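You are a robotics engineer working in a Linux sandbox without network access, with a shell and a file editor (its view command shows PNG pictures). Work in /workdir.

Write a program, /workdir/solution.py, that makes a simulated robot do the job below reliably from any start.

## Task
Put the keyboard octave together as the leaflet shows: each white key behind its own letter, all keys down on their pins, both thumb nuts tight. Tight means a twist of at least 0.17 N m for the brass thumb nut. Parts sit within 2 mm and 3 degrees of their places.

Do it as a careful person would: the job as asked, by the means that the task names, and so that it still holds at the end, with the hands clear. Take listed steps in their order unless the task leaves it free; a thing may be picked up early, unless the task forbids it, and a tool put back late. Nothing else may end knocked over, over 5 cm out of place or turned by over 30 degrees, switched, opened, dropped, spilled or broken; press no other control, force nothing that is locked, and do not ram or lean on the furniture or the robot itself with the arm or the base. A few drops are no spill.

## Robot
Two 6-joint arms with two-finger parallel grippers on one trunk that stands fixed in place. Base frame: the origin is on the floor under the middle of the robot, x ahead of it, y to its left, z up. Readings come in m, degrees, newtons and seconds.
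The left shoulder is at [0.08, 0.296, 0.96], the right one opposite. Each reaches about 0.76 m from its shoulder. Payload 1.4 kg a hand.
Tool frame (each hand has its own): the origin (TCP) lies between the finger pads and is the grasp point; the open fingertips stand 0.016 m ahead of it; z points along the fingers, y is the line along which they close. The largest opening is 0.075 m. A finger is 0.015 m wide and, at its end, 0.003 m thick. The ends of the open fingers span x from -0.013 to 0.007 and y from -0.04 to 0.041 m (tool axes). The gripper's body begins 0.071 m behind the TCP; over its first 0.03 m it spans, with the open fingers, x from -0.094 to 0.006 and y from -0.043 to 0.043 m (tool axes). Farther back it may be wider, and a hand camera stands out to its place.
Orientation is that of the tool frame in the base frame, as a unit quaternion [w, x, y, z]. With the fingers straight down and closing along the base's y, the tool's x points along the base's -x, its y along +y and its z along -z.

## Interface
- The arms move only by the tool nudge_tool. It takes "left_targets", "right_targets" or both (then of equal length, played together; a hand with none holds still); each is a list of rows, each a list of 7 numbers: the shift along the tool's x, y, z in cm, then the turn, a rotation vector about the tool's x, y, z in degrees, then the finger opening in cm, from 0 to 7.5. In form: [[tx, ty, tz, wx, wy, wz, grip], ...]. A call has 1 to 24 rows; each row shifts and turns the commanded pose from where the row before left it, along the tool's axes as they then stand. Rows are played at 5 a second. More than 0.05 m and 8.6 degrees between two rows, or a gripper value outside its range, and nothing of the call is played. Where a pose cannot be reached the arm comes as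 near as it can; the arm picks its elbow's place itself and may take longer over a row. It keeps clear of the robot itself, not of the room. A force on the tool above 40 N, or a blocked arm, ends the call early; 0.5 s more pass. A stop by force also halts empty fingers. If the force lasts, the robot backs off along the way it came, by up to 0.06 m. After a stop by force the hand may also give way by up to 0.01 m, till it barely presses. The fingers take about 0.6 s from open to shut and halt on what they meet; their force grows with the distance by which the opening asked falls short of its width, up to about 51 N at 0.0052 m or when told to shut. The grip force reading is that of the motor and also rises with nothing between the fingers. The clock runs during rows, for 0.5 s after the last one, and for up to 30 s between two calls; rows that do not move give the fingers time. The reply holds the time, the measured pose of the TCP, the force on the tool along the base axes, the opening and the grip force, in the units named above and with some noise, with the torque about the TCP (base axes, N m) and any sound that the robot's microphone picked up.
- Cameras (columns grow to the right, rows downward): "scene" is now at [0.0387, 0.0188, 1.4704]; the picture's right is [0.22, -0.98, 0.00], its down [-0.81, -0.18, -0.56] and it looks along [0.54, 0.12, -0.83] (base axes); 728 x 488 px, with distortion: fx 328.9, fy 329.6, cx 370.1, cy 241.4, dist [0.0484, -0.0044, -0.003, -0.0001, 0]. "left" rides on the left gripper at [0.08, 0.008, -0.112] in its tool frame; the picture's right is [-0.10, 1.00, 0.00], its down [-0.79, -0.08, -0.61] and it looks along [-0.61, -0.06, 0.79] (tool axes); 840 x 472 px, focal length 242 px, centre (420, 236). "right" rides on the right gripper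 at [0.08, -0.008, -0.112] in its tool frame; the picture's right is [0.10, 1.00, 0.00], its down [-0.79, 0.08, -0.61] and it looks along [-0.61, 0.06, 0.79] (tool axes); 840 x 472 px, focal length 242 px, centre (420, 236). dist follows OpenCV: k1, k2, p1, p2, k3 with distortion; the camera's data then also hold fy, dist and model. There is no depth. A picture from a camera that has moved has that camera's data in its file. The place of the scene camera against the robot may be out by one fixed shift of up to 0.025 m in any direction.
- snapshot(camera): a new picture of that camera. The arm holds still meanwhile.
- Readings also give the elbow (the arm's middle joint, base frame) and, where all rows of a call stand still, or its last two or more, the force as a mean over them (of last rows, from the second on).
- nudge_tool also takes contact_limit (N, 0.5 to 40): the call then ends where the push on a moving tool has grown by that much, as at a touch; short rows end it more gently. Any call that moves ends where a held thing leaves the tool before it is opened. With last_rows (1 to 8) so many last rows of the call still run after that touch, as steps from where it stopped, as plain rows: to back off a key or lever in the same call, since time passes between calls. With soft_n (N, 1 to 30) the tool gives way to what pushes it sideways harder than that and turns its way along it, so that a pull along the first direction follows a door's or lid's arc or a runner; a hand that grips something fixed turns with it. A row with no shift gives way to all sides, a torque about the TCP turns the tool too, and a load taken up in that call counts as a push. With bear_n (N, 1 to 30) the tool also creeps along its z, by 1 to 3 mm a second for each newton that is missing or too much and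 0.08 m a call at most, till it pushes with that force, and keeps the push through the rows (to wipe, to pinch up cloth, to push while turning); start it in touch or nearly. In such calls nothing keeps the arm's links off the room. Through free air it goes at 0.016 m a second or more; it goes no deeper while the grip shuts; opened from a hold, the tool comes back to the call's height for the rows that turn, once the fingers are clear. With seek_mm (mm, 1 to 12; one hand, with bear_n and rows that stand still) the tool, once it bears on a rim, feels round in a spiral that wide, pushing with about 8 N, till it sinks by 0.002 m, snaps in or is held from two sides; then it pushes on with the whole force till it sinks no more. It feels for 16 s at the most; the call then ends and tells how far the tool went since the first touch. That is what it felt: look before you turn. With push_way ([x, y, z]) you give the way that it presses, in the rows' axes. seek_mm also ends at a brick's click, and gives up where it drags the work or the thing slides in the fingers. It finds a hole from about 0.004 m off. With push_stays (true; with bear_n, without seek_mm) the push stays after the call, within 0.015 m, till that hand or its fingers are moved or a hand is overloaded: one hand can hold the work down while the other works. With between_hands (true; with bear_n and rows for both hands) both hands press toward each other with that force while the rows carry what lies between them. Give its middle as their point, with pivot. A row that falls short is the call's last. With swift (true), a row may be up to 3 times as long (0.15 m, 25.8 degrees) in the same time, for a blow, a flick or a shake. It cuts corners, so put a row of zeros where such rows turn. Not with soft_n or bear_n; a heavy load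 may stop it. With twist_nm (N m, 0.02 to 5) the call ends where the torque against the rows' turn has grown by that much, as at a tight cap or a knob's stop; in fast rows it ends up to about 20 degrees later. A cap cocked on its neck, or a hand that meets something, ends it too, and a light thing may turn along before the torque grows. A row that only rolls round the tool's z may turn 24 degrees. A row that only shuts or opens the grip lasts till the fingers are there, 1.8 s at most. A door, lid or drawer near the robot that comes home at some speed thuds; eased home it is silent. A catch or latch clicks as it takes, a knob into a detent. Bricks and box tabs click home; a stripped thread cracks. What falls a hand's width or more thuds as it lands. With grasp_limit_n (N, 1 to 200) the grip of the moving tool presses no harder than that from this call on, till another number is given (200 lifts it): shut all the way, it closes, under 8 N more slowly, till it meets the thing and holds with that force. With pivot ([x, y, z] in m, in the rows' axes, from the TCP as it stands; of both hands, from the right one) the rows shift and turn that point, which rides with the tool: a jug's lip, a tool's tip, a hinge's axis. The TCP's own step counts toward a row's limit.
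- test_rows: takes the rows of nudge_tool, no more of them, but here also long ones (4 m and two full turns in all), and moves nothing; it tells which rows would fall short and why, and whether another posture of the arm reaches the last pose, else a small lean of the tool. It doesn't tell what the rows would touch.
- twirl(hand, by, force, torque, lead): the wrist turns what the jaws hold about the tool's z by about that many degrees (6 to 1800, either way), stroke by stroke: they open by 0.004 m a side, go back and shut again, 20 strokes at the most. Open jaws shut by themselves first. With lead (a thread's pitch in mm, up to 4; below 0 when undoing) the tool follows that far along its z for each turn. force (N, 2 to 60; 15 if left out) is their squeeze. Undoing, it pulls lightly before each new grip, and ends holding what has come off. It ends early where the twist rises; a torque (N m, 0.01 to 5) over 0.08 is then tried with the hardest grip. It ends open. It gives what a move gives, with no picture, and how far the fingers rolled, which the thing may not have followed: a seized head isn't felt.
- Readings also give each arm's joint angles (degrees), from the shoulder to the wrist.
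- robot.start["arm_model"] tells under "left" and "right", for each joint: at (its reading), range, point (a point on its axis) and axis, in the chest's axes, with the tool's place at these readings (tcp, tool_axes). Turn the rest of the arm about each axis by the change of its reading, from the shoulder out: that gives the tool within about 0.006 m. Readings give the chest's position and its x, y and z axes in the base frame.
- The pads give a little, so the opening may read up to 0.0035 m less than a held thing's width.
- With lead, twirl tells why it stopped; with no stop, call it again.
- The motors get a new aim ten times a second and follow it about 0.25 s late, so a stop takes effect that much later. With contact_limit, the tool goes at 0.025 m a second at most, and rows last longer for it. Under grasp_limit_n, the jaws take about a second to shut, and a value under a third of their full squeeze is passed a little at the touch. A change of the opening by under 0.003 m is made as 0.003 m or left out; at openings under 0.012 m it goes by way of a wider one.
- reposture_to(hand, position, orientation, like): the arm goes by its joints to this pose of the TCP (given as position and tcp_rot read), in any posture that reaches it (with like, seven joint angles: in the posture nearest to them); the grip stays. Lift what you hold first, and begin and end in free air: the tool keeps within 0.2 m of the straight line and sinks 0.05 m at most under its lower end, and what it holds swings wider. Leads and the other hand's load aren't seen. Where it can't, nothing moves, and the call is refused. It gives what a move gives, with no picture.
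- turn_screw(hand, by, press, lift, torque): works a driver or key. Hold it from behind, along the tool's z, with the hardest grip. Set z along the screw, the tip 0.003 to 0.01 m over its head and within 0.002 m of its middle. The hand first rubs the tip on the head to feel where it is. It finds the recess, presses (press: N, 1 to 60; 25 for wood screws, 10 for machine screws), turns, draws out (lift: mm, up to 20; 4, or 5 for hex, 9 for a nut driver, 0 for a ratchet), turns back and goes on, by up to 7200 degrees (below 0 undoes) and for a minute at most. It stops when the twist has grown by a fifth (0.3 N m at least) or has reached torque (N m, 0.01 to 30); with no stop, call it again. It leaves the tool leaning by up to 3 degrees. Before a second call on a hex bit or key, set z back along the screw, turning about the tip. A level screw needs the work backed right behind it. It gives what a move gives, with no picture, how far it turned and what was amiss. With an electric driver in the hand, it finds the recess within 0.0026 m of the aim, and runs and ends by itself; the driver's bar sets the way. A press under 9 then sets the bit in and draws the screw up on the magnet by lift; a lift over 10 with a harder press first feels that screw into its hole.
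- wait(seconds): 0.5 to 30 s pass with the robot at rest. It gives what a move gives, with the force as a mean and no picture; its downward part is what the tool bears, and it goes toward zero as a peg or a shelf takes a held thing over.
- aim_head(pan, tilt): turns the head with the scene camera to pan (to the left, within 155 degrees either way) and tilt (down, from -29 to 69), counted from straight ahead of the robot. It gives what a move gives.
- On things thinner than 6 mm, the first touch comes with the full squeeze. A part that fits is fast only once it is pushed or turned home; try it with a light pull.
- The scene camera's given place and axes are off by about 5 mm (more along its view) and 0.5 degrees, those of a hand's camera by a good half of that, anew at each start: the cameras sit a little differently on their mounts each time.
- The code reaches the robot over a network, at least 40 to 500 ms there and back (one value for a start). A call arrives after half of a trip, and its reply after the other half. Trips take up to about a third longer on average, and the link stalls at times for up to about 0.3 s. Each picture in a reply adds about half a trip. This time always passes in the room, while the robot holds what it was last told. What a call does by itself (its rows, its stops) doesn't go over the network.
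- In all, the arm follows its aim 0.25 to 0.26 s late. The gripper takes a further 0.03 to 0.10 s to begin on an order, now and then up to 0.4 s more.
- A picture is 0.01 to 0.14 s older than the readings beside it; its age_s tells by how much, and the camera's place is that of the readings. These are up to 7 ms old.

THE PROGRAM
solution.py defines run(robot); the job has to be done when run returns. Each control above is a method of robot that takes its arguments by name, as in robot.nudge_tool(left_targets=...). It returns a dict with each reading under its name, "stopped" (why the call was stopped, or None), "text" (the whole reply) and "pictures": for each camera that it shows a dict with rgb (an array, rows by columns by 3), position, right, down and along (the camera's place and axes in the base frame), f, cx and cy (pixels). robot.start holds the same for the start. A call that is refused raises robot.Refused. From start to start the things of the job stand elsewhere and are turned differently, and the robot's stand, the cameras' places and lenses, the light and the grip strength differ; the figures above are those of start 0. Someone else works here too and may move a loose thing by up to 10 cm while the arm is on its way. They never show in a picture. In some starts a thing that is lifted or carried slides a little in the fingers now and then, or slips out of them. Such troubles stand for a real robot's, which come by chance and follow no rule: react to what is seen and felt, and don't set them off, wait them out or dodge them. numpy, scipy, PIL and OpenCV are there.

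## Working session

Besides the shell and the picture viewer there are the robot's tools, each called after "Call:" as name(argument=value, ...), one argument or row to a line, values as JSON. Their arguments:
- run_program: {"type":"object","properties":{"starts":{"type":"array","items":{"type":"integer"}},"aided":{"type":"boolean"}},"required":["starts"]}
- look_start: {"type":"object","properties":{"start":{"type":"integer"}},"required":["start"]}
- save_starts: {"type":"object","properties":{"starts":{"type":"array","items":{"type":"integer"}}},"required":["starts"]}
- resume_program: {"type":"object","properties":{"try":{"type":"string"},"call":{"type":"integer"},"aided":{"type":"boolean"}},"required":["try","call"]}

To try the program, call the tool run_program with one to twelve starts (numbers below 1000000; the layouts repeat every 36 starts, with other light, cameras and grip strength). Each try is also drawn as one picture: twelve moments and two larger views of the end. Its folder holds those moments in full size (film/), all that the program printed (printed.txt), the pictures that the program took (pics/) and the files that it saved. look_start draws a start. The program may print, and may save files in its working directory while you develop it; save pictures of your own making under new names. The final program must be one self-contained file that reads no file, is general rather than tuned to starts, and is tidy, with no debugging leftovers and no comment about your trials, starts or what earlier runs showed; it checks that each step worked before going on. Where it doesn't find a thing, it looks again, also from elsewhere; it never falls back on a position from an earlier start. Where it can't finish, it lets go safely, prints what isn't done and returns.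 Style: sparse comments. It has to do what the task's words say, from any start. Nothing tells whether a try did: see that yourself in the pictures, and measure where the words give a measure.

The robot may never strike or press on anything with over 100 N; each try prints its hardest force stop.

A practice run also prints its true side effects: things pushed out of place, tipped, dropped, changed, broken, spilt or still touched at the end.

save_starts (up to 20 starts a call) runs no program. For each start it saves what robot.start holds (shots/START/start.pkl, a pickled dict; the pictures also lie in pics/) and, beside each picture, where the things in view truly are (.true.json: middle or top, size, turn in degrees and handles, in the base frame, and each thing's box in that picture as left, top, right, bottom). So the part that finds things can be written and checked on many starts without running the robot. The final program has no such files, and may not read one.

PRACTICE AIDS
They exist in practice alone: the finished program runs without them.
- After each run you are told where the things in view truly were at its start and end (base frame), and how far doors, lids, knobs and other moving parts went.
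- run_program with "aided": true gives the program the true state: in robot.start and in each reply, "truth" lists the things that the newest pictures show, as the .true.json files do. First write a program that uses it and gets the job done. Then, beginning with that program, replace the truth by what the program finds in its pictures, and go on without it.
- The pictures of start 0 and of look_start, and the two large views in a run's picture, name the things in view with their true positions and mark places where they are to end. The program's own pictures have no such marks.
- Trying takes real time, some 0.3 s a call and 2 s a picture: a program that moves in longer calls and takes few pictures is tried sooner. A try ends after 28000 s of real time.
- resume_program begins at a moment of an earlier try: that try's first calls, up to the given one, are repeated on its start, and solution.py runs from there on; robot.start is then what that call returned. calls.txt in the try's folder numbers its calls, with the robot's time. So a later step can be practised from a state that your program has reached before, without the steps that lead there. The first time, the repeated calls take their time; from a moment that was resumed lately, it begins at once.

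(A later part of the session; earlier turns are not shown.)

```bash
cd /workdir && ls -la . src dev && wc -l src/*.py dev/*.py && cat src/a_geo.py src/b_shapes.py
```

```text
.:
total 36
drwxr-xr-x  8 agent agent 4096 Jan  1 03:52 .
drwxr-xr-x 22 root  root  4096 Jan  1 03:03 ..
drwxr-xr-x  3 agent agent 4096 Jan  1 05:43 dev
drwxr-xr-x  2 agent agent 4096 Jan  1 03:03 pics
drwxr-xr-x 11 agent agent 4096 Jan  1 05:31 runs
drwxr-xr-x 40 agent agent 4096 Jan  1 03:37 shots
-rw-r--r--  1 agent agent 2100 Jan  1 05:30 solution.py
drwxr-xr-x  2 agent agent 4096 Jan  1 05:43 src
drwxr-xr-x  3 agent agent 4096 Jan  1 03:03 start0

dev:
total 600
drwxr-xr-x 3 agent agent   4096 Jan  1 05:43 .
drwxr-xr-x 8 agent agent   4096 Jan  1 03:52 ..
drwxr-xr-x 2 agent agent   4096 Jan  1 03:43 __pycache__
-rw-r--r-- 1 agent agent   1579 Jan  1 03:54 armerr.py
-rw-r--r-- 1 agent agent   2308 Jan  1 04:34 armfit.py
-rw-r--r-- 1 agent agent   3522 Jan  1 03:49 ba0.py
-rw-r--r-- 1 agent agent   2609 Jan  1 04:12 cal.py
-rw-r--r-- 1 agent agent   1533 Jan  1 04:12 cal_finger.py
-rw-r--r-- 1 agent agent   2881 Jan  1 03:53 cal_frame.py
-rw-r--r-- 1 agent agent   5528 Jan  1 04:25 cal_parts.py
-rw-r--r-- 1 agent agent   1627 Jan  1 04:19 cal_parts2.py
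-rw-r--r-- 1 agent agent   1576 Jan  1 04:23 cal_parts3.py
-rw-r--r-- 1 agent agent   1817 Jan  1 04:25 cal_parts4.py
-rw-r--r-- 1 agent agent   2616 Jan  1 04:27 cal_parts5.py
-rw-r--r-- 1 agent agent   2049 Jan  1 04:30 cal_pins.py
-rw-r--r-- 1 agent agent    668 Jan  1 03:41 crop.py
-rw-r--r-- 1 agent agent   1985 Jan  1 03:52 dv.py
-rw-r--r-- 1 agent agent   3612 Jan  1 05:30 ex.py
-rw-r--r-- 1 agent agent 112334 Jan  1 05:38 layouts.pkl
-rw-r--r-- 1 agent agent   4365 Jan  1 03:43 lib0.py
-rw-r--r-- 1 agent agent 198893 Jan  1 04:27 parts7d.pkl
-rw-r--r-- 1 agent agent 199863 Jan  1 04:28 parts7e.pkl
-rw-r--r-- 1 agent agent   1148 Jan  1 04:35 rt.py
-rw-r--r-- 1 agent agent   2566 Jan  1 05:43 simplan.py
-rw-r--r-- 1 agent agent   2276 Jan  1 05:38 truthfit.py

src:
total 84
drwxr-xr-x 2 agent agent  4096 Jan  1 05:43 .
drwxr-xr-x 8 agent agent  4096 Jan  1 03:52 ..
-rw-r--r-- 1 agent agent  5355 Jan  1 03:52 a_geo.py
-rw-r--r-- 1 agent agent  4146 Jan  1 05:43 b_shapes.py
-rw-r--r-- 1 agent agent 13363 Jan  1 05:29 c_vis.py
-rw-r--r-- 1 agent agent  4889 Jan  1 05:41 d_kin.py
-rw-r--r-- 1 agent agent  9157 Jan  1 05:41 e_arm.py
-rw-r--r-- 1 agent agent  5114 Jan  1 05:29 f_see.py
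-rw-r--r-- 1 agent agent 12641 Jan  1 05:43 g_plan.py
   157 src/a_geo.py
   122 src/b_shapes.py
   260 src/c_vis.py
    92 src/d_kin.py
   183 src/e_arm.py
   100 src/f_see.py
   241 src/g_plan.py
    30 dev/armerr.py
    32 dev/armfit.py
    35 dev/ba0.py
    46 dev/cal.py
    28 dev/cal_finger.py
    46 dev/cal_frame.py
    75 dev/cal_parts.py
    22 dev/cal_parts2.py
    24 dev/cal_parts3.py
    29 dev/cal_parts4.py
    46 dev/cal_parts5.py
    27 dev/cal_pins.py
    16 dev/crop.py
    36 dev/dv.py
    50 dev/ex.py
    89 dev/lib0.py
    21 dev/rt.py
    41 dev/simplan.py
    29 dev/truthfit.py
  1877 total
"""Assembles the keyboard octave. Lengths are in mm and poses are 4 x 4 matrices unless a name says otherwise."""
import cv2
import numpy as np
from scipy.spatial import ConvexHull, cKDTree
from scipy.spatial.transform import Rotation

TABLE = 740.0
EYE = np.eye(4)
UP = np.array([0.0, 0.0, 1.0])


class Trouble(Exception):
    """A step did not work."""


# ---------------------------------------------------------------- geometry

def rot(vector):
    return cv2.Rodrigues(np.asarray(vector, float))[0]


def rotvec(matrix):
    return Rotation.from_matrix(matrix).as_rotvec()


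def pose(place=(0, 0, 0), axes=None):
    out = np.eye(4)
    out[:3, 3] = place
    if axes is not None:
        out[:3, :3] = axes
    return out


def shift(x=0.0, y=0.0, z=0.0):
    return pose((x, y, z))


def turn(x=0.0, y=0.0, z=0.0):
    return pose(axes=rot(np.radians([x, y, z])))


def inv(t):
    return pose(-t[:3, :3].T @ t[:3, 3], t[:3, :3].T)


def apply(t, points):
    return np.asarray(points, float) @ t[:3, :3].T + t[:3, 3]


def twist(t):
    return np.r_[t[:3, 3], rotvec(t[:3, :3])]


def untwist(v):
    return pose(v[:3], rot(v[3:]))


def unit(v):
    return v / np.maximum(np.linalg.norm(v, axis=-1, keepdims=True), 1e-9)


def heading(t):
    return np.degrees(np.arctan2(t[1, 0], t[0, 0]))


def wrap(angle):
    return (angle + 180.0) % 360.0 - 180.0


def angle_of(t):
    return np.degrees(np.linalg.norm(rotvec(t[:3, :3])))


def spread(mm, degrees):
    return np.r_[np.ones(3) * mm, np.radians(np.ones(3) * degrees)]


class Shape:
    """Convex solids that hide things, and the edges that show in a picture."""

    def __init__(self, step=2.5):
        self.step = step
        self.solids, self.corners, self.rods = [], [], []
        self.points, self.tangents, self.lines = np.zeros((0, 3)), np.zeros((0, 3)), np.zeros(0, int)

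    def add_edge(self, points, tangents):
        number = self.lines[-1] + 1 if len(self.lines) else 0
        self.points = np.vstack([self.points, points])
        self.tangents = np.vstack([self.tangents, np.broadcast_to(tangents, points.shape)])
        self.lines = np.r_[self.lines, np.full(len(points), number)]

    def line(self, a, b):
        a, b = np.array(a, float), np.array(b, float)
        count = max(1, int(np.linalg.norm(b - a) / self.step + 0.013))
        self.add_edge(a + np.outer((np.arange(count) + 1.0) / (count + 1), b - a), unit(b - a))

    def loop(self, corners):
        for a, b in zip(corners, np.roll(corners, -1, axis=0)):
            self.line(a, b)

    def ring(self, x, y, z, radius, count=16):
        a = np.arange(count) * 2 * np.pi / count
        self.add_edge(np.c_[x + radius * np.cos(a), y + radius * np.sin(a), np.full(count, z)],
                      np.c_[-np.sin(a), np.cos(a), 0 * a])

    def solid(self, corners):
        corners = np.array(corners, float)
        planes = ConvexHull(corners).equations
        self.solids.append(planes[np.unique(planes.round(4), axis=0, return_index=True)[1]])
        self.corners.append(corners)

    def block(self, x0, x1, y0, y1, z0, z1):
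        self.solid([(x, y, z) for x in (x0, x1) for y in (y0, y1) for z in (z0, z1)])

    def outline(self, corners, z0, z1, foot=True):
        self.loop([(x, y, z1) for x, y in corners])
        if foot:
            self.loop([(x, y, z0) for x, y in corners])
            for x, y in corners:
                self.line((x, y, z0), (x, y, z1))

    def box(self, x0, x1, y0, y1, z0, z1, foot=True):
        self.block(x0, x1, y0, y1, z0, z1)
        self.outline([(x0, y0), (x1, y0), (x1, y1), (x0, y1)], z0, z1, foot)

    def rod(self, x, y, z0, z1, radius, sides=0):
        count = max(2, int((z1 - z0) / self.step + 0.013))
        self.rods += [(x, y, z0 + (z1 - z0) * (i + 0.5) / count, radius) for i in range(count)]
        if sides:
            a = np.arange(sides) * 2 * np.pi / sides
            self.solid([(x + radius * np.cos(b), y + radius * np.sin(b), z) for b in a for z in (z0, z1)])

    def edges(self, eye):
        """Edge points, their directions and line numbers as seen from eye."""
        if not self.rods:
            return self.points, self.tangents, self.lines
        rods = np.array(self.rods)
        way = eye[:2] - rods[:, :2]
        sine = rods[:, 3:] / np.linalg.norm(way, axis=1, keepdims=True)
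        way = unit(way)
        across = way[:, ::-1] * [-1, 1] * np.sqrt(np.maximum(1 - sine ** 2, 0))
        sides = [np.c_[rods[:, :2] + rods[:, 3:] * (way * sine + s * across), rods[:, 2]] for s in (1, -1)]
        number = 1000 + 2 * np.cumsum(np.r_[0, np.abs(np.diff(rods[:, [0, 1, 3]], axis=0)).sum(1) > 1e-6])
        return (np.vstack([self.points] + sides), np.vstack([self.tangents, np.tile(UP, (2 * len(rods), 1))]),
                np.r_[self.lines, number, number + 1])

    def hides(self, eye, points, margin):
        hidden = np.zeros(len(points), bool)
        rays = points - eye
        for planes in self.solids:
            height = planes[:, :3] @ eye + planes[:, 3] - margin
            rate = rays @ planes[:, :3].T
            cut = -height / np.where(np.abs(rate) < 1e-9, 1e-9, rate)
            enter = np.where(rate <= -1e-9, cut, 0.0).max(1)
            leave = np.where(rate > -1e-9, cut, 1.0).min(1)
            hidden |= np.maximum(enter, 0.0) < np.minimum(leave, 1.0)
        return hidden


# ---------------------------------------------------------------- the parts
# x runs to the back of the keyboard and y to its left. A part's origin lies under its rear hole.

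LETTERS = "CDEFGAB"
PITCH = 23.6
BOARD, FELT = 20.9, 24.9
PIN_X, PIN_TOP, GUIDE_TOP = 58.85, 48.3, 34.5
DOT_X = -106.15
STUD_X, STUD_Y, STUD_TOP = 75.2, 97.8, 66.0
DOWEL_X, DOWEL_TOP = -45.4, 38.0
WHITE_Y = [75.74, 47.2, 18.66, 4.94, -22.07, -48.73, -75.74]
BLACK_Y = [62.07, 32.33, -8.73, -35.4, -62.07]
TAILS = [12.73, 15.1, 12.73, 12.73, 12.06, 12.06, 12.73]
CHEEK_TOP = BOARD + 21.4
RAIL_TOP = CHEEK_TOP + 12.0


def head_y(i):
    return (3 - i) * PITCH - WHITE_Y[i]


def frame_shape():
    s = Shape()
    s.box(-90.2, 90.2, -114, 114, 4, BOARD)
    for x0, x1 in ((-57.25, -35.7), (-6.95, 10.5), (49.5, 80.9)):
        s.box(x0, x1, -82.1, 82.1, BOARD, FELT)
    for i in range(7):
        s.ring(-78.5, (3 - i) * PITCH, BOARD, 7.5, 20)
    for side in (1, -1):
        s.rod(DOWEL_X, side * STUD_Y, BOARD + 1, DOWEL_TOP - 3, 3.0, 8)
        s.rod(STUD_X, side * STUD_Y, BOARD + 1, STUD_TOP - 1.5, 3.0, 8)
    return s


def white_shape(i):
    s, t, y = Shape(), TAILS[i] / 2, head_y(i)
    s.block(-78.7, 26.25, -t, t, 0, 16)
    s.block(-124.5, -78.15, y - 11.27, y + 11.27, 0, 16)
    outline = [(26.25, -t), (26.25, t), (-78.15, t), (-78.15, y + 11.27), (-124.5, y + 11.27), (-124.5, y - 11.27),
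               (-78.15, y - 11.27), (-78.15, -t)]
    s.outline([(x, v) for x, v in outline if x != -78.15 or abs(y + np.sign(v) * (11.27 - t)) > 1], 0, 16)
    s.line((-8.2, -t, 16), (-8.2, t, 16))
    s.ring(0, 0, 16, 2.05, 8)
    s.ring(DOT_X, y, 16, 7.86, 20)
    return s


def black_shape():
    s = Shape()
    s.box(-76.8, 26.2, -6.23, 6.23, 0, 15.95)
    s.block(-75.7, -3.5, -5.2, 5.2, 15.9, 27.75)
    top = [(-75.7, -5.2), (-3.5, -5.2), (-3.5, 5.2), (-75.7, 5.2)]
    s.outline(top, 0, 27.75, foot=False)
    for x, y in top:
        s.line((x, y, 16), (x, y, 27.75))
    return s


def cheek_shape():
    s = Shape()
    s.box(-135.55, 15.1, -13.38, 13.38, 0, CHEEK_TOP - BOARD)
    for x in (0, DOWEL_X - STUD_X):
        s.ring(x, 0, CHEEK_TOP - BOARD, 3.5, 12)
    return s


def rail_shape():
    """Its origin lies under its middle, and x runs along it."""
    s = Shape()
    s.box(-111.1, 111.1, -8.88, 8.88, 0, 12)
    for x in (STUD_Y, -STUD_Y):
        s.ring(x, 0, 12, 3.67, 12)
    return s


def nut_shape():
    s = Shape()
    s.rod(0, 0, 0, 14, 11.7, 24)
    s.ring(0, 0, 14, 11.86, 28)
    s.ring(0, 0, 0, 11.86, 28)
    s.ring(0, 0, 14, 3.07, 8)
    return s


def finger_shape(side):
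    """In the tool's axes, with the pad at y = 0."""
    s = Shape(2.0)
    at = lambda x, y, z: (x, side * y, z)
    s.line(at(6.2, 3.03, 15.2), at(6.3, 7.7, -11.45))
    s.line(at(6.3, 7.7, -11.45), at(6.61, 20.16, -41.94))
    s.line(at(-7.73, -0.38, 13.02), at(-45.0, 1.9, -29.15))
    s.line(at(5.08, 0.32, 17.15), at(-7.73, -0.38, 13.02))
    s.line(at(5.08, 1.92, 17.15), at(5.08, 0.12, 17.15))
    return s


def hand_shape(opening):
    s = Shape()
    for side in (1, -1):
        at = lambda x, y, z: (x, side * (opening / 2 + y), z)
        waist = [at(6.3, 1, -11.5), at(6.3, 7.7, -11.5), at(-29.5, 1, -11.5), at(-29.5, 7.7, -11.5)]
        s.solid(waist + [at(6, 0, 17), at(6, 2.7, 17), at(-7.7, -0.3, 13), at(-7.7, 3.2, 13)])
        s.solid(waist + [at(7, 2, -62), at(7, 23, -48), at(7, 24, -62), at(-74, 3, -62), at(-74, 24, -62)])
    s.block(-94, 12, -43 - opening / 4, 43 + opening / 4, -101, -57)
    s.block(-80, -8, -34, 34, -200, -101)
    return s


def leaflet_shape():
    s = Shape(6.0)
    card = [(0, -212, 0), (0, 212, 0), (151, 212, 261), (151, -212, 261)]
    s.loop(card)
    s.solid(card + [(230, -212, 0), (230, 212, 0)])
    return s


SHAPES = {"black": black_shape(), "cheek": cheek_shape(), "rail": rail_shape(), "nut": nut_shape(),
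          "frame": frame_shape(), "leaflet": leaflet_shape(), **{k: white_shape(i) for i, k in enumerate(LETTERS)}}
LIKENESS = {"cheek": [EYE, shift(DOWEL_X - STUD_X) @ turn(z=180)], "rail": [EYE, turn(z=180)],
            "nut": [turn(z=a) for a in range(0, 360, 20)]}
```

```bash
cd /workdir && cat src/c_vis.py src/d_kin.py
```

```text
# ---------------------------------------------------------------- fitting shapes to pictures

GLARE = -0.17  # pixels by which an edge seems to lie toward its dark side


class Node:
    """A pose, in the world or on a parent. Where it has a spread, a fit may move it about its prior."""

    def __init__(self, local, shape=None, parent=None, sigma=None, margin=0.0, weight=1.0):
        self.local, self.shape, self.parent, self.sigma = local.copy(), shape, parent, sigma
        self.prior, self.margin, self.weight = local.copy(), margin, weight
        self.cov, self.seen, self.score = None, 0, 0.0

    @property
    def world(self):
        return self.local if self.parent is None else self.parent.world @ self.local

    def chain(self):
        return [self] + ([] if self.parent is None else self.parent.chain())


class View:
    """A picture with the node of its camera."""

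    def __init__(self, picture, camera):
        self.camera, self.rgb, self.glare = camera, np.asarray(picture["rgb"]), GLARE
        self.focal = np.array([picture["f"], picture.get("fy", picture["f"])], float)
        self.centre = np.array([picture["cx"], picture["cy"]], float) - 0.5
        self.dist = np.array(picture.get("dist", [0] * 5), float)
        self.size = np.array(self.rgb.shape[1::-1])
        self.image = cv2.GaussianBlur(self.rgb.astype(np.float32), (0, 0), 0.6)

    def project(self, points):
        """Pixels of points that are given in the camera's axes."""
        xy = points[..., :2] / np.maximum(points[..., 2:], 1.0)
        if self.dist.any():
            k1, k2, p1, p2, k3 = self.dist
            x, y = np.clip(xy[..., 0], -2, 2), np.clip(xy[..., 1], -2, 2)
            r = x * x + y * y
            gain = 1 + r * (k1 + r * (k2 + r * k3))
            xy = np.stack([x * gain + 2 * p1 * x * y + p2 * (r + 2 * x * x),
                           y * gain + p1 * (r + 2 * y * y) + 2 * p2 * x * y], -1)
        return xy * self.focal + self.centre

    def pixels(self, points):
        return self.project(apply(inv(self.camera.world), points))

    def landing(self, points, moves):
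        """Columns and rows of world points after each of these moves."""
        moves = (inv(self.camera.world) @ moves).astype(np.float32)
        points = points.astype(np.float32) @ moves[:, :3, :3].transpose(0, 2, 1) + moves[:, None, :3, 3]
        uv = np.clip(np.round(self.project(points)).astype(int), 0, self.size - 1)
        return uv[..., 0], uv[..., 1]

    def inside(self, uv, border=4):
        return ((uv >= border) & (uv <= self.size - 1 - border)).all(-1)

    def colours(self, uv):
        flat = uv.reshape(-1, uv.shape[-2], 2).astype(np.float32) if uv.ndim > 2 else uv[None].astype(np.float32)
        out = [cv2.remap(self.image, flat[i:i + 30000], None, cv2.INTER_CUBIC, borderMode=cv2.BORDER_REPLICATE)
               for i in range(0, len(flat), 30000)]
        return np.concatenate(out).reshape(uv.shape[:-1] + (3,))

    def shows(self, points, screens):
        local = apply(inv(self.camera.world), points)
        return (local[:, 2] > 20) & self.inside(self.project(local)) & self.clear(points, screens)

    def tints(self, table, screens=()):
        """Lightness, red over green and green over blue, as logarithms against the colour at these table points."""
        base = np.median(self.colours(self.pixels(table[self.shows(table, screens)])), axis=0)
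        mix = np.array([[1 / 3, 1 / 3, 1 / 3], [1, -1, 0], [0, 1, -1]], np.float32)
        return np.log((np.maximum(self.image, 0) + 6) / (base + 6)) @ mix.T

    def clear(self, points, bodies, own=None):
        """Which of these world points no body hides."""
        eye, free = self.camera.world[:3, 3], np.ones(len(points), bool)
        for body in bodies:
            back = inv(body.world)
            margin = body.margin if body.margin and body is not own else -0.08
            free[free] = ~body.shape.hides(apply(back, eye), apply(back, points[free]), margin)
        return free


class Edges:
    """The edge points of some bodies that a view shows."""

    def __init__(self, view, bodies, screens=()):
        self.view, self.bodies = view, bodies
        eye, parts = view.camera.world[:3, 3], []
        for index, body in enumerate(bodies):
            points, tangents, lines = body.shape.edges(apply(inv(body.world), eye))
            world = apply(body.world, points)
            local = apply(inv(view.camera.world), world)
            keep = (local[:, 2] > 20) & view.inside(view.project(local)) & (world[:, 2] > TABLE - 15)
            keep[keep] = view.clear(world[keep], list(bodies) + list(screens), body)
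            parts.append((points[keep], tangents[keep], lines[keep] + 10000 * index, np.nonzero(keep)[0]))
        self.points, self.tangents, self.lines, self.index = (np.concatenate(p) for p in zip(*parts))
        self.owner = self.lines // 10000
        self.place()
        self.room = np.full(len(self.uv), 99.0)
        if len(self.uv) > 1:
            i, j = cKDTree(self.uv).query_pairs(9.0, output_type="ndarray").T
            gap = self.uv[j] - self.uv[i]
            across = np.abs((gap * self.normal[i]).sum(1))
            rival = (self.lines[i] != self.lines[j]) & (np.abs((self.normal[i] * self.normal[j]).sum(1)) > 0.85)
            rival &= (across > 0.4) & ((gap ** 2).sum(1) - across ** 2 < 16)
            for side in (i, j):
                np.minimum.at(self.room, side[rival], across[rival])

    def place(self):
        self.world, tangents = np.empty_like(self.points), np.empty_like(self.points)
        for index, body in enumerate(self.bodies):
            mine = self.owner == index
            self.world[mine] = apply(body.world, self.points[mine])
            tangents[mine] = self.tangents[mine] @ body.world[:3, :3].T
        self.uv = self.view.pixels(self.world)
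        along = self.view.pixels(self.world + tangents) - self.uv
        self.density = np.clip(np.linalg.norm(along, axis=1) * 0.8, 0.1, 1.0)
        self.normal = unit(along)[:, ::-1] * [-1, 1]

    def profiles(self, reach):
        """Colour change across each edge, at half-pixel steps and pooled with its neighbours on the line."""
        steps = np.arange(-reach - 1.0, reach + 1.01, 0.5)
        across = self.uv[:, None] + steps[:, None] * self.normal[:, None]
        along = self.normal[:, None, ::-1] * [1, -1]
        colour = sum(self.view.colours(across + s * along) for s in (-1.0, 0.0, 1.0)) / 3
        slope = (colour[:, 2:] - colour[:, :-2]) * (160 / (colour[:, 1:-1].mean(2, keepdims=True) + 60)) ** 0.5
        linked = ((np.diff(self.lines) == 0) & (np.diff(self.index) == 1))[:, None, None]
        pooled, count = slope.copy(), np.ones((len(slope), 1, 1))
        pooled[1:] += 0.6 * linked * slope[:-1]
        pooled[:-1] += 0.6 * linked * slope[1:]
        count[1:] += 0.6 * linked
        count[:-1] += 0.6 * linked
        self.light = (pooled / count).mean(2)
        return steps[1:-1], np.linalg.norm(pooled / count, axis=2)

    def search(self, reach):
        """Finds the picture's edge near each point."""
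        if not len(self.uv):
            self.target, self.trust, self.polarity, self.strength = self.uv, np.zeros(0), np.zeros(0), np.zeros(0)
            return
        steps, slope = self.profiles(reach)
        peak = (slope[:, 1:-1] >= slope[:, :-2]) & (slope[:, 1:-1] > slope[:, 2:])
        width = np.minimum(0.7 * reach, np.maximum(0.45 * self.room, 0.35 * reach))[:, None]
        merit = peak * np.sqrt(slope[:, 1:-1]) * np.exp(-0.5 * (steps[1:-1] / width) ** 2)
        best, rows = merit.argmax(1) + 1, np.arange(len(slope))
        before, top, after = (slope[rows, best + k] for k in (-1, 0, 1))
        offset = steps[best] + 0.25 * np.clip((before - after) / np.minimum(before - 2 * top + after, -1e-6), -1, 1)
        self.strength = top * (merit.max(1) > 0)
        self.polarity = np.clip(self.light[rows, best] / 25, -1, 1)
        self.target = self.uv + offset[:, None] * self.normal
        self.trust = self.strength ** 2 / (self.strength ** 2 + 64) * self.density
        self.trust *= np.clip((self.room - 1.5) / 2.5, 0.05, 1) * np.array([b.weight for b in self.bodies])[self.owner]

    def misses(self):
        return ((self.target - self.uv) * self.normal).sum(1) - self.view.glare * self.polarity

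    def jacobian(self, free):
        gradient = np.stack([((self.view.pixels(self.world + 0.1 * e) - self.uv) * self.normal).sum(1) * 10
                             for e in np.eye(3)], 1)
        out = np.zeros((len(self.uv), 6 * len(free)))
        for k, node in enumerate(free):
            sign = np.array([node in b.chain() for b in self.bodies], float)[self.owner]
            sign -= node in self.view.camera.chain()
            if sign.any():
                t = node.world
                g = gradient @ t[:3, :3]
                out[:, 6 * k:6 * k + 6] = sign[:, None] * np.c_[g, np.cross(apply(inv(t), self.world), g)]
        return out


def fit(scenes, reaches=(5, 3, 2, 1.5)):
    """Moves the free nodes till the edges match. Scenes are (view, bodies, screens)."""
    free = []
    for view, bodies, _ in scenes:
        for node in view.camera.chain() + [n for b in bodies for n in b.chain()]:
            if node.sigma is not None and node not in free:
                free.append(node)
    views = [scene[0] for scene in scenes]
    stiffness = np.concatenate([n.sigma for n in free] + [np.full(len(views), 0.1)]) ** -2.0
    for reach in reaches:
        sets = [Edges(*scene) for scene in scenes]
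        for edges in sets:
            edges.search(reach)
        for width in (0.8 * reach, 0.5 * reach, 0.3 * reach):
            normal = np.diag(stiffness)
            pull = -stiffness * np.concatenate([twist(inv(n.prior) @ n.local) for n in free]
                                               + [[view.glare - GLARE for view in views]])
            for edges, own in zip(sets, np.eye(len(sets))):
                miss, jac = edges.misses(), np.c_[edges.jacobian(free), np.outer(edges.polarity, own)]
                weight = edges.trust / (1 + (miss / width) ** 2) ** 2
                normal = normal + jac.T @ (jac * weight[:, None])
                pull = pull + jac.T @ (weight * miss)
            steps = np.linalg.solve(normal, pull)
            for node, step in zip(free, steps[:-len(views)].reshape(-1, 6)):
                node.local = node.local @ untwist(step)
            for edges, step in zip(sets, steps[-len(views):]):
                edges.view.glare += step
                edges.place()
    cov = np.linalg.inv(normal)
    for k, node in enumerate(free):
        node.cov = cov[6 * k:6 * k + 6, 6 * k:6 * k + 6]
    for body in {b for edges in sets for b in edges.bodies}:
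        body.seen = body.score = 0.0
    for edges in sets:
        count = edges.density * np.clip((edges.room - 1.5) / 2.5, 0.05, 1)
        match = count * (np.abs(edges.misses()) < 0.9) * np.clip((edges.strength - 2) / 5, 0, 1)
        for index, body in enumerate(edges.bodies):
            body.seen += count[edges.owner == index].sum()
            body.score += match[edges.owner == index].sum()
    for body in {b for edges in sets for b in edges.bodies}:
        body.score /= max(body.seen, 1.0)
    return sets


def slope_maps(view, blur):
    """Edge strength of the picture for eight directions."""
    image = cv2.GaussianBlur(np.sqrt(view.image + 8), (0, 0), 0.6)
    gx, gy = cv2.Sobel(image, -1, 1, 0) / 8, cv2.Sobel(image, -1, 0, 1) / 8
    xx, xy, yy = (gx * gx).sum(2), (gx * gy).sum(2), (gy * gy).sum(2)
    maps = []
    for a in np.arange(8) * np.pi / 8:
        power = np.cos(a) ** 2 * xx + 2 * np.cos(a) * np.sin(a) * xy + np.sin(a) ** 2 * yy
        share = power / (xx + yy + 1e-6)
        maps.append(cv2.GaussianBlur((power / (power + 0.12) * share ** 2).astype(np.float32), (0, 0), blur))
    return np.stack(maps)


def merits(maps, edges, moves):
    """How well the edge points would lie on the picture's edges after each of these moves in the world."""
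    lines = np.unique(edges.lines, return_inverse=True)[1]
    weight = edges.density * np.clip((edges.room - 1.0) / 2.5, 0.2, 1)
    weight = weight / np.sqrt(np.bincount(lines, edges.density)[lines] + 2)
    way = np.round(np.arctan2(edges.normal[:, 1], edges.normal[:, 0]) / (np.pi / 8)).astype(int) % 8
    u, v = edges.view.landing(edges.world, moves)
    return maps[way, v, u] @ weight / max(weight.sum(), 1e-6)


def moves_about(centre, steps):
    """Moves in the world, from rows of shifts (mm) and turns (degrees) in the axes of the pose centre."""
    moves = np.tile(EYE, (len(steps), 1, 1))
    moves[:, :3, 3], moves[:, :3, :3] = steps[:, :3], Rotation.from_rotvec(steps[:, 3:], degrees=True).as_matrix()
    return centre @ moves @ inv(centre)


def grid(*spans):
    """All combinations of (reach, step) along six axes."""
    axes = [np.arange(-(reach // step), reach // step + 1) * step if reach else [0.0] for reach, step in spans]
    return np.stack(np.meshgrid(*axes), -1).reshape(-1, 6)


def peaks(steps, values, gap, count):
    """The best rows of steps that differ by gap somewhere."""
    out, values = [], values.copy()
    while len(out) < count and values.max() > -np.inf:
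        out.append(values.argmax())
        values[(np.abs(steps - steps[out[-1]]) < gap).all(1)] = -np.inf
    return out


# ---------------------------------------------------------------- arms

JOINTS = [0, 1, 3, 4, 5, 6]
STRETCHED = 18.0


def grip_axes(yaw=0.0, tilt=0.0):
    """Fingers down, leaning forward by tilt, with the camera behind them."""
    return turn(z=yaw) @ turn(y=180.0 - tilt)


def read_pose(position, quaternion):
    return pose(np.array(position) * 1000, Rotation.from_quat(np.roll(quaternion, -1)).as_matrix())


def camera_pose(picture):
    axes = Rotation.from_matrix(np.array([picture["right"], picture["down"], picture["along"]]).T)
    return pose(np.array(picture["position"]) * 1000, axes.as_matrix())


class Chain:
    """The kinematics of one arm. Joint angles are in degrees."""

    def __init__(self, model, chest):
        self.at, self.range = np.array(model["at"])[JOINTS], np.array(model["range"])[JOINTS]
        self.points = apply(chest, np.array(model["point"])[JOINTS] * 1000)
        self.axes = unit(np.array(model["axis"], float)[JOINTS]) @ chest[:3, :3].T
        self.tool = chest @ pose(np.array(model["tcp"]) * 1000,
                                 Rotation.from_matrix(np.array(model["tool_axes"]).T).as_matrix())
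        self.points[4] += self.axes[4] * ((self.points[5] - self.points[4]) @ self.axes[4])

    def links(self, q):
        """The tool's pose, with the point and the axis of each joint."""
        t, points, axes = np.eye(4), np.empty((6, 3)), np.empty((6, 3))
        for i, angle in enumerate(np.radians(q - self.at)):
            points[i], axes[i] = t[:3, :3] @ self.points[i] + t[:3, 3], t[:3, :3] @ self.axes[i]
            r = rot(self.axes[i] * angle)
            t = t @ pose(self.points[i] - r @ self.points[i], r)
        return t @ self.tool, points, axes

    def forward(self, q):
        return self.links(q)[0]

    def rates(self, q, point=None):
        """Shift of a point on the tool and turn of the tool, both per degree of each joint."""
        t, points, axes = self.links(q)
        arms = (t[:3, 3] if point is None else point) - points
        return np.vstack([np.cross(axes, arms).T, axes.T]) * np.pi / 180

    def guess(self, goals):
        """Joint angles for many poses in closed form, with the elbow up. They are nan out of reach."""
        home, base = self.points, self.points[0]
        way = (goals @ np.r_[apply(inv(self.tool), home[4]), 1])[:, :3] - base
        radial, home_radial = unit(way * [1, 1, 0]), unit((home[4] - base) * [1, 1, 0])
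        flat = lambda v, r: (v * r).sum(-1) + 1j * v[..., 2]
        about = lambda i, angles: Rotation.from_rotvec(np.outer(np.nan_to_num(angles), self.axes[i])).as_matrix()
        upper, fore = flat(home[2] - home[1], home_radial), flat(home[3] - home[2], home_radial)
        pitch = np.exp(1j * np.angle(flat(goals[:, :3, 2], radial) / flat(self.tool[:3, 2], home_radial)))
        span = flat(way, radial) - flat(home[1] - base, home_radial) - flat(home[4] - home[3], home_radial) * pitch
        cosine = (abs(span) ** 2 + abs(upper) ** 2 - abs(fore) ** 2) / (2 * abs(span) * abs(upper))
        lifted = span / abs(span) * abs(upper) * np.exp(1j * np.arccos(np.clip(cosine, -1, 1)))
        q = np.zeros((len(goals), 6))
        q[:, 0] = np.arctan2(np.cross(home_radial, radial) @ self.axes[0], radial @ home_radial)
        q[:, 1:4] = -np.diff(np.angle([1 + 0 * span, lifted / upper, (span - lifted) / fore, pitch]), axis=0).T
        left = (about(0, q[:, 0]) @ about(1, q[:, 1:4].sum(1))).transpose(0, 2, 1) @ goals[:, :3, :3]
        for i, column in ((4, 2), (5, 0)):
            have, want = np.cross(self.axes[i], self.tool[:3, column]), np.cross(self.axes[i], left[:, :, column])
            q[:, i] = np.arctan2(np.cross(have, want) @ self.axes[i], want @ have)
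            left = about(i, -q[:, i]) @ left
        q = np.degrees(q) + self.at
        q[:, 3::2] = wrap(q[:, 3::2])
        return np.where(np.abs(cosine[:, None]) < 1, q, np.nan)

    def solve(self, goal, start=None):
        """Joint angles for a pose, or None."""
        q = self.guess(goal[None])[0] if start is None else np.array(start, float)
        for _ in range(0 if np.isnan(q[0]) else 25):
            t = self.forward(q)
            miss = np.r_[goal[:3, 3] - t[:3, 3], cv2.Rodrigues(goal[:3, :3] @ t[:3, :3].T)[0][:, 0] * 200]
            if np.abs(miss).max() < 0.005:
                return q
            jac = self.rates(q) * np.array([1, 1, 1, 200, 200, 200])[:, None]
            step = np.linalg.solve(jac.T @ jac + 1e-3 * np.eye(6), jac.T @ miss)
            q = q + step * min(1.0, 20 / np.abs(step).max())
        return None

    def slack(self, q):
        """Degrees that are left to the nearest end of a joint's range, or to the stretched elbow."""
        return np.nan_to_num(np.minimum(np.minimum(q - self.range[:, 0], self.range[:, 1] - q).min(-1),
                                        (q[..., 2] - STRETCHED) / 1.5), nan=-1.0)
```

```bash
cd /workdir && cat src/e_arm.py src/f_see.py
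```

```text
MOUNTS = {"left": (79.79, 7.67, -110.8, -28.44, -31.38, 91.77), "right": (80.11, -7.82, -110.6, -30.57, -27.71, 81.12)}
FRICTION = np.array([0.4, 1.5, 1.0, 1.1, 0.85, 0.75])  # degrees by which a moving joint trails its aim
CHOICES = [np.nonzero([n >> i & 1 for i in range(6)])[0] for n in range(1, 64)]


class Stopped(Trouble):
    """The robot ended a move early."""


def between(a, b, share):
    return a @ untwist(twist(inv(a) @ b) * share)


class Arm:
    """One arm with the model of its errors. Its poses are true ones, in the world that the cameras see."""

    def __init__(self, robot, name):
        start = robot.start
        self.robot, self.name = robot, name
        chest = pose(np.array(start["chest position"]) * 1000, np.array(start["chest axes"]).T)
        self.chain = Chain(start["arm_model"][name], chest)
        self.mount = untwist(np.r_[MOUNTS[name][:3], np.radians(MOUNTS[name][3:])])
        self.offsets, self.base, self.fix = np.zeros(6), EYE, EYE
        self.read(start)
        self.aim, self.grip = self.q.copy(), 75.0
        self.lags = np.c_[np.zeros(6), FRICTION, np.zeros(6)]
        self.doubt = np.array([np.diag([0.5, 0.3, 0.3 * (0 < i < 4)]) ** 2 for i in range(6)])
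        self.stick = np.full((6, 2), 0.25)

    def read(self, reply):
        name = self.name
        q = np.array(reply[name + "_joint angles"])[JOINTS]
        read = read_pose(reply[name + "_position"], reply[name + "_tcp_rot"])
        tool, points, _ = self.chain.links(q)
        weights = np.r_[np.full(3, 1 / 0.05), np.full(3, 1 / np.radians(0.05))]
        miss = np.r_[read[:3, 3] - tool[:3, 3], rotvec(read[:3, :3] @ tool[:3, :3].T)] * weights
        jac = self.chain.rates(q) * weights[:, None]
        self.q = q + np.linalg.solve(jac.T @ jac + np.eye(6) / 0.035 ** 2, jac.T @ miss)
        self.opening, self.reply = reply[name + "_opening"] * 1000, reply
        self.force, self.moment = np.array(reply[name + "_force"]), np.array(reply[name + "_moment"])

    def model(self, q):
        return self.fix @ self.base @ self.chain.forward(q + self.offsets)

    @property
    def pose(self):
        return self.model(self.q)

    def joints(self, goal, slack=4.0):
        """The joint readings at which the tool has this pose, or None if it is out of easy reach."""
        q = self.chain.solve(inv(self.fix @ self.base) @ goal)
        if q is None:
            return None
        return q - self.offsets if self.chain.slack(q - self.offsets) > slack else None

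    def slack(self, goals):
        return self.chain.slack(self.chain.guess(inv(self.fix @ self.base) @ goals) - self.offsets)

    def rates(self, point):
        back = self.fix @ self.base
        rates = self.chain.rates(self.q + self.offsets, apply(inv(back), point))
        return np.vstack([back[:3, :3] @ rates[:3], back[:3, :3] @ rates[3:]])

    def features(self, q, way):
        reach = np.linalg.norm((self.chain.forward(q)[:3, 3] - self.chain.points[0])[:2])
        return np.c_[np.ones(6), way * np.ones(6), np.full(6, (reach - 400) / 100)]

    def lead(self, q, way=0.0):
        """The aim that brings the joints to q against gravity and friction, coming this way."""
        return q + (self.lags * self.features(q, way)).sum(1)

    def call(self, control, **arguments):
        reply = getattr(self.robot, control)(**arguments)
        self.read(reply)
        return reply

    def rows(self, aims):
        out = []
        for aim in aims:
            step = twist(inv(self.chain.forward(self.aim)) @ self.chain.forward(aim))
            count = int(max(np.linalg.norm(step[:3]) / 46, np.degrees(np.linalg.norm(step[3:])) / 8)) + 1
            for q in np.linspace(self.aim, aim, count + 1)[1:]:
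                step = twist(inv(self.chain.forward(self.aim)) @ self.chain.forward(q))
                out.append([*map(float, step[:3] / 10), *map(float, np.degrees(step[3:])), self.grip / 10])
                self.aim = q
        return out

    def play(self, aims, **options):
        rows = self.rows(aims)
        for part in np.array_split(rows, (len(rows) + 23) // 24):
            reply = self.call("nudge_tool", **{self.name + "_targets": part.tolist()}, **options)
            if reply["stopped"]:
                self.resume()
                raise Stopped(f"{self.name} arm: {reply['stopped']}")
        return reply

    def resume(self):
        """Makes the aim known again after the robot has changed it."""
        self.aim = self.lead(self.q)
        t = self.chain.forward(self.aim)
        self.call("reposture_to", hand=self.name, position=(t[:3, 3] / 1000).tolist(),
                  orientation=np.roll(Rotation.from_matrix(t[:3, :3]).as_quat(), 1).tolist(),
                  like=self.reply[self.name + "_joint angles"])

    def squeeze(self, opening, force=None):
        self.grip = float(np.clip(opening, 0, 75))
        self.play([self.aim] * 3, **({} if force is None else {"grasp_limit_n": force}))

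    def follow(self, path, learn=True, **options):
        """Leads the joints through these readings, and learns how far they trail."""
        way, last, aims = np.zeros(6), self.q, []
        for q in path:
            way, last = np.clip(way + (q - last) / 0.3, -1, 1), q
            aims.append(self.lead(q, way))
        self.play(aims + aims[-1:] + [self.lead(last)], **options)
        for i, x in enumerate(self.features(last, way)):
            if learn and abs(way[i]) == 1:
                gain = self.doubt[i] @ x / (x @ self.doubt[i] @ x + 0.3 ** 2)
                self.lags[i] += gain * np.clip(last[i] - self.q[i], -1.5, 1.5)
                self.doubt[i] += np.diag([0.06, 0.02, 0.0]) ** 2 - np.outer(gain, x @ self.doubt[i])

    def path(self, goals, pace):
        out, here = [], self.pose
        for goal in goals:
            step = inv(here) @ goal
            count = int(max(np.linalg.norm(step[:3, 3]), 4.5 * angle_of(step)) / pace) + 1
            shares = np.arange(1.0, count + 1) / count
            if goal is goals[-1]:
                shares = np.r_[shares[:-1], 1 - np.array([0.45, 0.12, 0.0]) / count]
            out += [self.joints(between(here, goal, share), 1.0) for share in shares]
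            here = goal
        if any(q is None for q in out):
            raise Trouble(f"the {self.name} arm can't reach along its way")
        return out

    def move(self, *goals, pace=30.0, **options):
        """Goes through these poses along straight lines."""
        self.follow(self.path(goals, pace), **options)

    def step(self, change):
        """Moves joints by small angles, with a short pulse of their aims that breaks the friction."""
        way, before = np.sign(change), self.q
        side = (np.arange(6), (way > 0).astype(int))
        pulse = self.lead(before, way) + way * (self.stick[side] + np.minimum(np.abs(change) / 0.55, 1.0 + np.abs(change)))
        self.play([self.lead(before)] * int(np.abs(self.lead(before) - self.aim).max() > 0.3) + [pulse, self.lead(before + change)])
        moved = (self.q - before) * way
        short = np.where(moved < 0.03, np.minimum(np.abs(change), 0.2) + 0.1, np.abs(change) - moved)
        self.stick[side] = np.clip(self.stick[side] + np.abs(way) * np.clip(short, -0.35, 0.35), -0.6, 1.3)

    def miss(self, goal, point, scale):
        """How far the tool is from a pose, at a point of it and in units of scale, and what the joints do about it."""
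        here = self.pose
        weights = 1 / np.r_[scale[:3], np.radians(scale[3:])]
        miss = np.r_[apply(goal, point) - apply(here, point), rotvec(goal[:3, :3] @ here[:3, :3].T)]
        return miss * weights, self.rates(apply(here, point)) * weights[:, None]

    def correct(self, goal, point, scale):
        """One step toward the pose, with those joints that promise the least error."""
        miss, jac = self.miss(goal, point, scale)
        noise, options = (jac ** 2).sum(0), []
        for chosen in CHOICES:
            part, change = jac[:, chosen], np.zeros(6)
            change[chosen] = np.linalg.solve(part.T @ part + np.diag(noise[chosen]) * 0.02, part.T @ miss)
            cost = ((miss - jac @ change) ** 2).sum() + noise[chosen] @ (0.05 ** 2 + (0.15 * change[chosen]) ** 2)
            options.append((cost, change))
        change = min(options, key=lambda option: option[0])[1]
        self.step(change * min(1.0, 1.5 / np.abs(change).max()))

    def settle(self, goal, scale=(1, 1, 1, 1, 1, 1), point=(0, 0, 0), tries=12):
        """Steps till the tool is within scale (mm and degrees, world axes) of the pose."""
        for _ in range(tries):
            if np.abs(self.miss(goal, point, scale)[0]).max() < 1:
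                return True
            self.correct(goal, point, scale)
        return False

    def look(self, sigma=(2.0, 0.4)):
        """A picture of the hand camera, the node of the tool and the node of the hand that hides things."""
        tool = Node(self.pose, sigma=spread(*sigma))
        picture = self.robot.snapshot(camera=self.name)["pictures"][self.name]
        return View(picture, Node(self.mount, parent=tool)), tool, Node(EYE, hand_shape(self.opening), tool, margin=1.5)


# ---------------------------------------------------------------- finding things with the hand cameras

def plane(x0, x1, y0, y1, z, step):
    x, y = np.meshgrid(np.arange(x0, x1 + 0.01, step), np.arange(y0, y1 + 0.01, step))
    return np.c_[x.ravel(), y.ravel(), np.full(x.size, z)]


def feltness(tints):
    return np.clip((tints[..., 1] - tints[..., 2] - 0.25) / 0.3, 0, 1)


FELT_SPOTS = np.vstack([plane(x, x, -75, 75, FELT, 15) for x in (-52, -41, -2, 6, 55, 65, 76)])
BARE_SPOTS = np.vstack([plane(x, x, -90, 90, BOARD, 15) for x in (-64, -28, -16, 20, 40, 90)]
                       + [plane(-50, 80, y, y, BOARD, 10) for y in (-90, 90)])


def find_hand(view, tool, frame, screens, sigma):
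    """Places the tool's node by the bare frame, from a guess that may be out by several sigma (mm, degrees)."""
    random, centre = np.random.default_rng(0), pose(tool.world[:3, 3])
    felt = feltness(view.tints(apply(frame.world, plane(-200, 100, -350, 350, 0, 15)), screens))
    spots = [apply(frame.world, s) for s in (FELT_SPOTS, BARE_SPOTS)]
    spots = [s[view.shows(s, screens)] for s in spots]
    edges, scale = Edges(view, [frame], screens), np.repeat(sigma, 3) * [1, 1, 0.6, 1, 1, 1]
    steps = random.normal(size=(6000, 6))
    for blur, jump in ((6, 0.5), (4, 0.4), (3, 0.3), (2, 0.2), (1.5, 0.12), (1.2, 0.08), (1.0, 0)):
        moves, soft = moves_about(centre, steps * scale), cv2.GaussianBlur(felt, (0, 0), blur)
        inside, outside = (soft[view.landing(s, moves)[::-1]].mean(1) for s in spots)
        value = inside - outside - 0.004 * (steps ** 2).sum(1)
        if blur < 3:
            value += merits(slope_maps(view, blur), edges, moves)
        if jump:
            best = steps[np.argsort(-value)[:100]]
            steps = np.repeat(best, 20, 0) + random.multivariate_normal(
                np.zeros(6), 0.3 * np.cov(best.T) + np.eye(6) * (jump / 3) ** 2, 2000)
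    found = []
    for i in peaks(steps, value, 0.3, 4):
        tool.local = inv(moves[i]) @ tool.prior
        fit([(view, [frame], screens)], (5, 3, 2, 1.5))
        found.append((frame.score, tool.local))
    frame.score, tool.local = max(found, key=lambda item: item[0])


def find(view, body, others, screens, spans, tries=3):
    """Searches round the body's pose, as far as spans says along its axes, and fits it there."""
    start, steps = body.local, grid(*spans)
    edges = Edges(view, [body], list(others) + list(screens))
    body.score = body.seen = 0.0
    if len(edges.uv) < 12:
        return
    centre = body.world @ shift(*np.vstack(body.shape.corners).mean(0) * [1, 1, 0])
    moves = moves_about(centre, steps)
    maps, reach = slope_maps(view, 1.2), np.maximum([span[0] for span in spans], 1e-6)
    value = np.concatenate([merits(maps, edges, moves[i:i + 2000]) for i in range(0, len(moves), 2000)])
    value -= 0.01 * ((steps / reach) ** 2).sum(1)
    world, found = body.world, []
    for i in peaks(steps, value, np.array([2.6 * span[1] for span in spans]) + 1e-6, tries):
        if value[i] < value.max() - 0.1:
            break
        body.local = body.prior = start @ inv(world) @ moves[i] @ world
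        fit([(view, [body], list(others) + list(screens))], (3, 2, 1.5))
        found.append((body.score + 0.5 * value[i], body.score, body.seen, body.local))
    _, body.score, body.seen, body.local = max(found, key=lambda item: item[0])


def fit_mount(arm, shots):
    """Finds how the camera sits on the hand from pictures of the fingers. Shots are (view, opening)."""
    tool = Node(shift(z=2 * TABLE))
    camera = Node(arm.mount, parent=tool, sigma=np.r_[2.0, 2.0, 3.0, np.radians([0.4] * 3)])
    scenes, cameras = [], [view.camera for view, _ in shots]
    for view, opening in shots:
        view.camera = camera
        scenes.append((view, [Node(shift(y=side * opening / 2), finger_shape(side), tool) for side in (1, -1)], []))
    steps = grid((5, 1), (5, 1), (8, 1), (0, 0), (0, 0), (0, 0))
    moves = moves_about(tool.world, steps)
    value = sum(merits(slope_maps(scene[0], 1.0), Edges(*scene), moves) for scene in scenes)
    camera.local = shift(*-steps[value.argmax(), :3]) @ camera.local
    fit(scenes, (3, 2, 1.5))
    arm.mount = camera.local
    for (view, _), own in zip(shots, cameras):
        view.camera, own.local = own, arm.mount


def fit_arm(arm, sights):
    """Sets the arm's errors from pairs of joint readings and tool poses that its camera saw."""
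    scale = np.r_[np.full(6, 3.0), 18, 18, 10, np.radians([0.5, 0.5, 0.7])]
    middle, arm.fix = shift(450, 0, 800), EYE

    def misses(x):
        arm.offsets, arm.base = x[:6] * scale[:6], middle @ untwist(x[6:] * scale[6:]) @ inv(middle)
        return np.concatenate([twist(inv(arm.model(q)) @ seen) / spread(1.0, 0.25) for q, seen in sights])

    x = np.zeros(12)
    for k in range(5):
        miss = misses(x)
        jac = np.stack([(misses(x + 0.01 * e) - miss) * 100 for e in np.eye(12)], 1)
        weight = 1 / (1 + (miss / 2) ** 2 * (k > 1))
        x -= np.linalg.solve(jac.T @ (jac * weight[:, None]) + np.eye(12), jac.T @ (weight * miss) + x)
    return misses(x)
```

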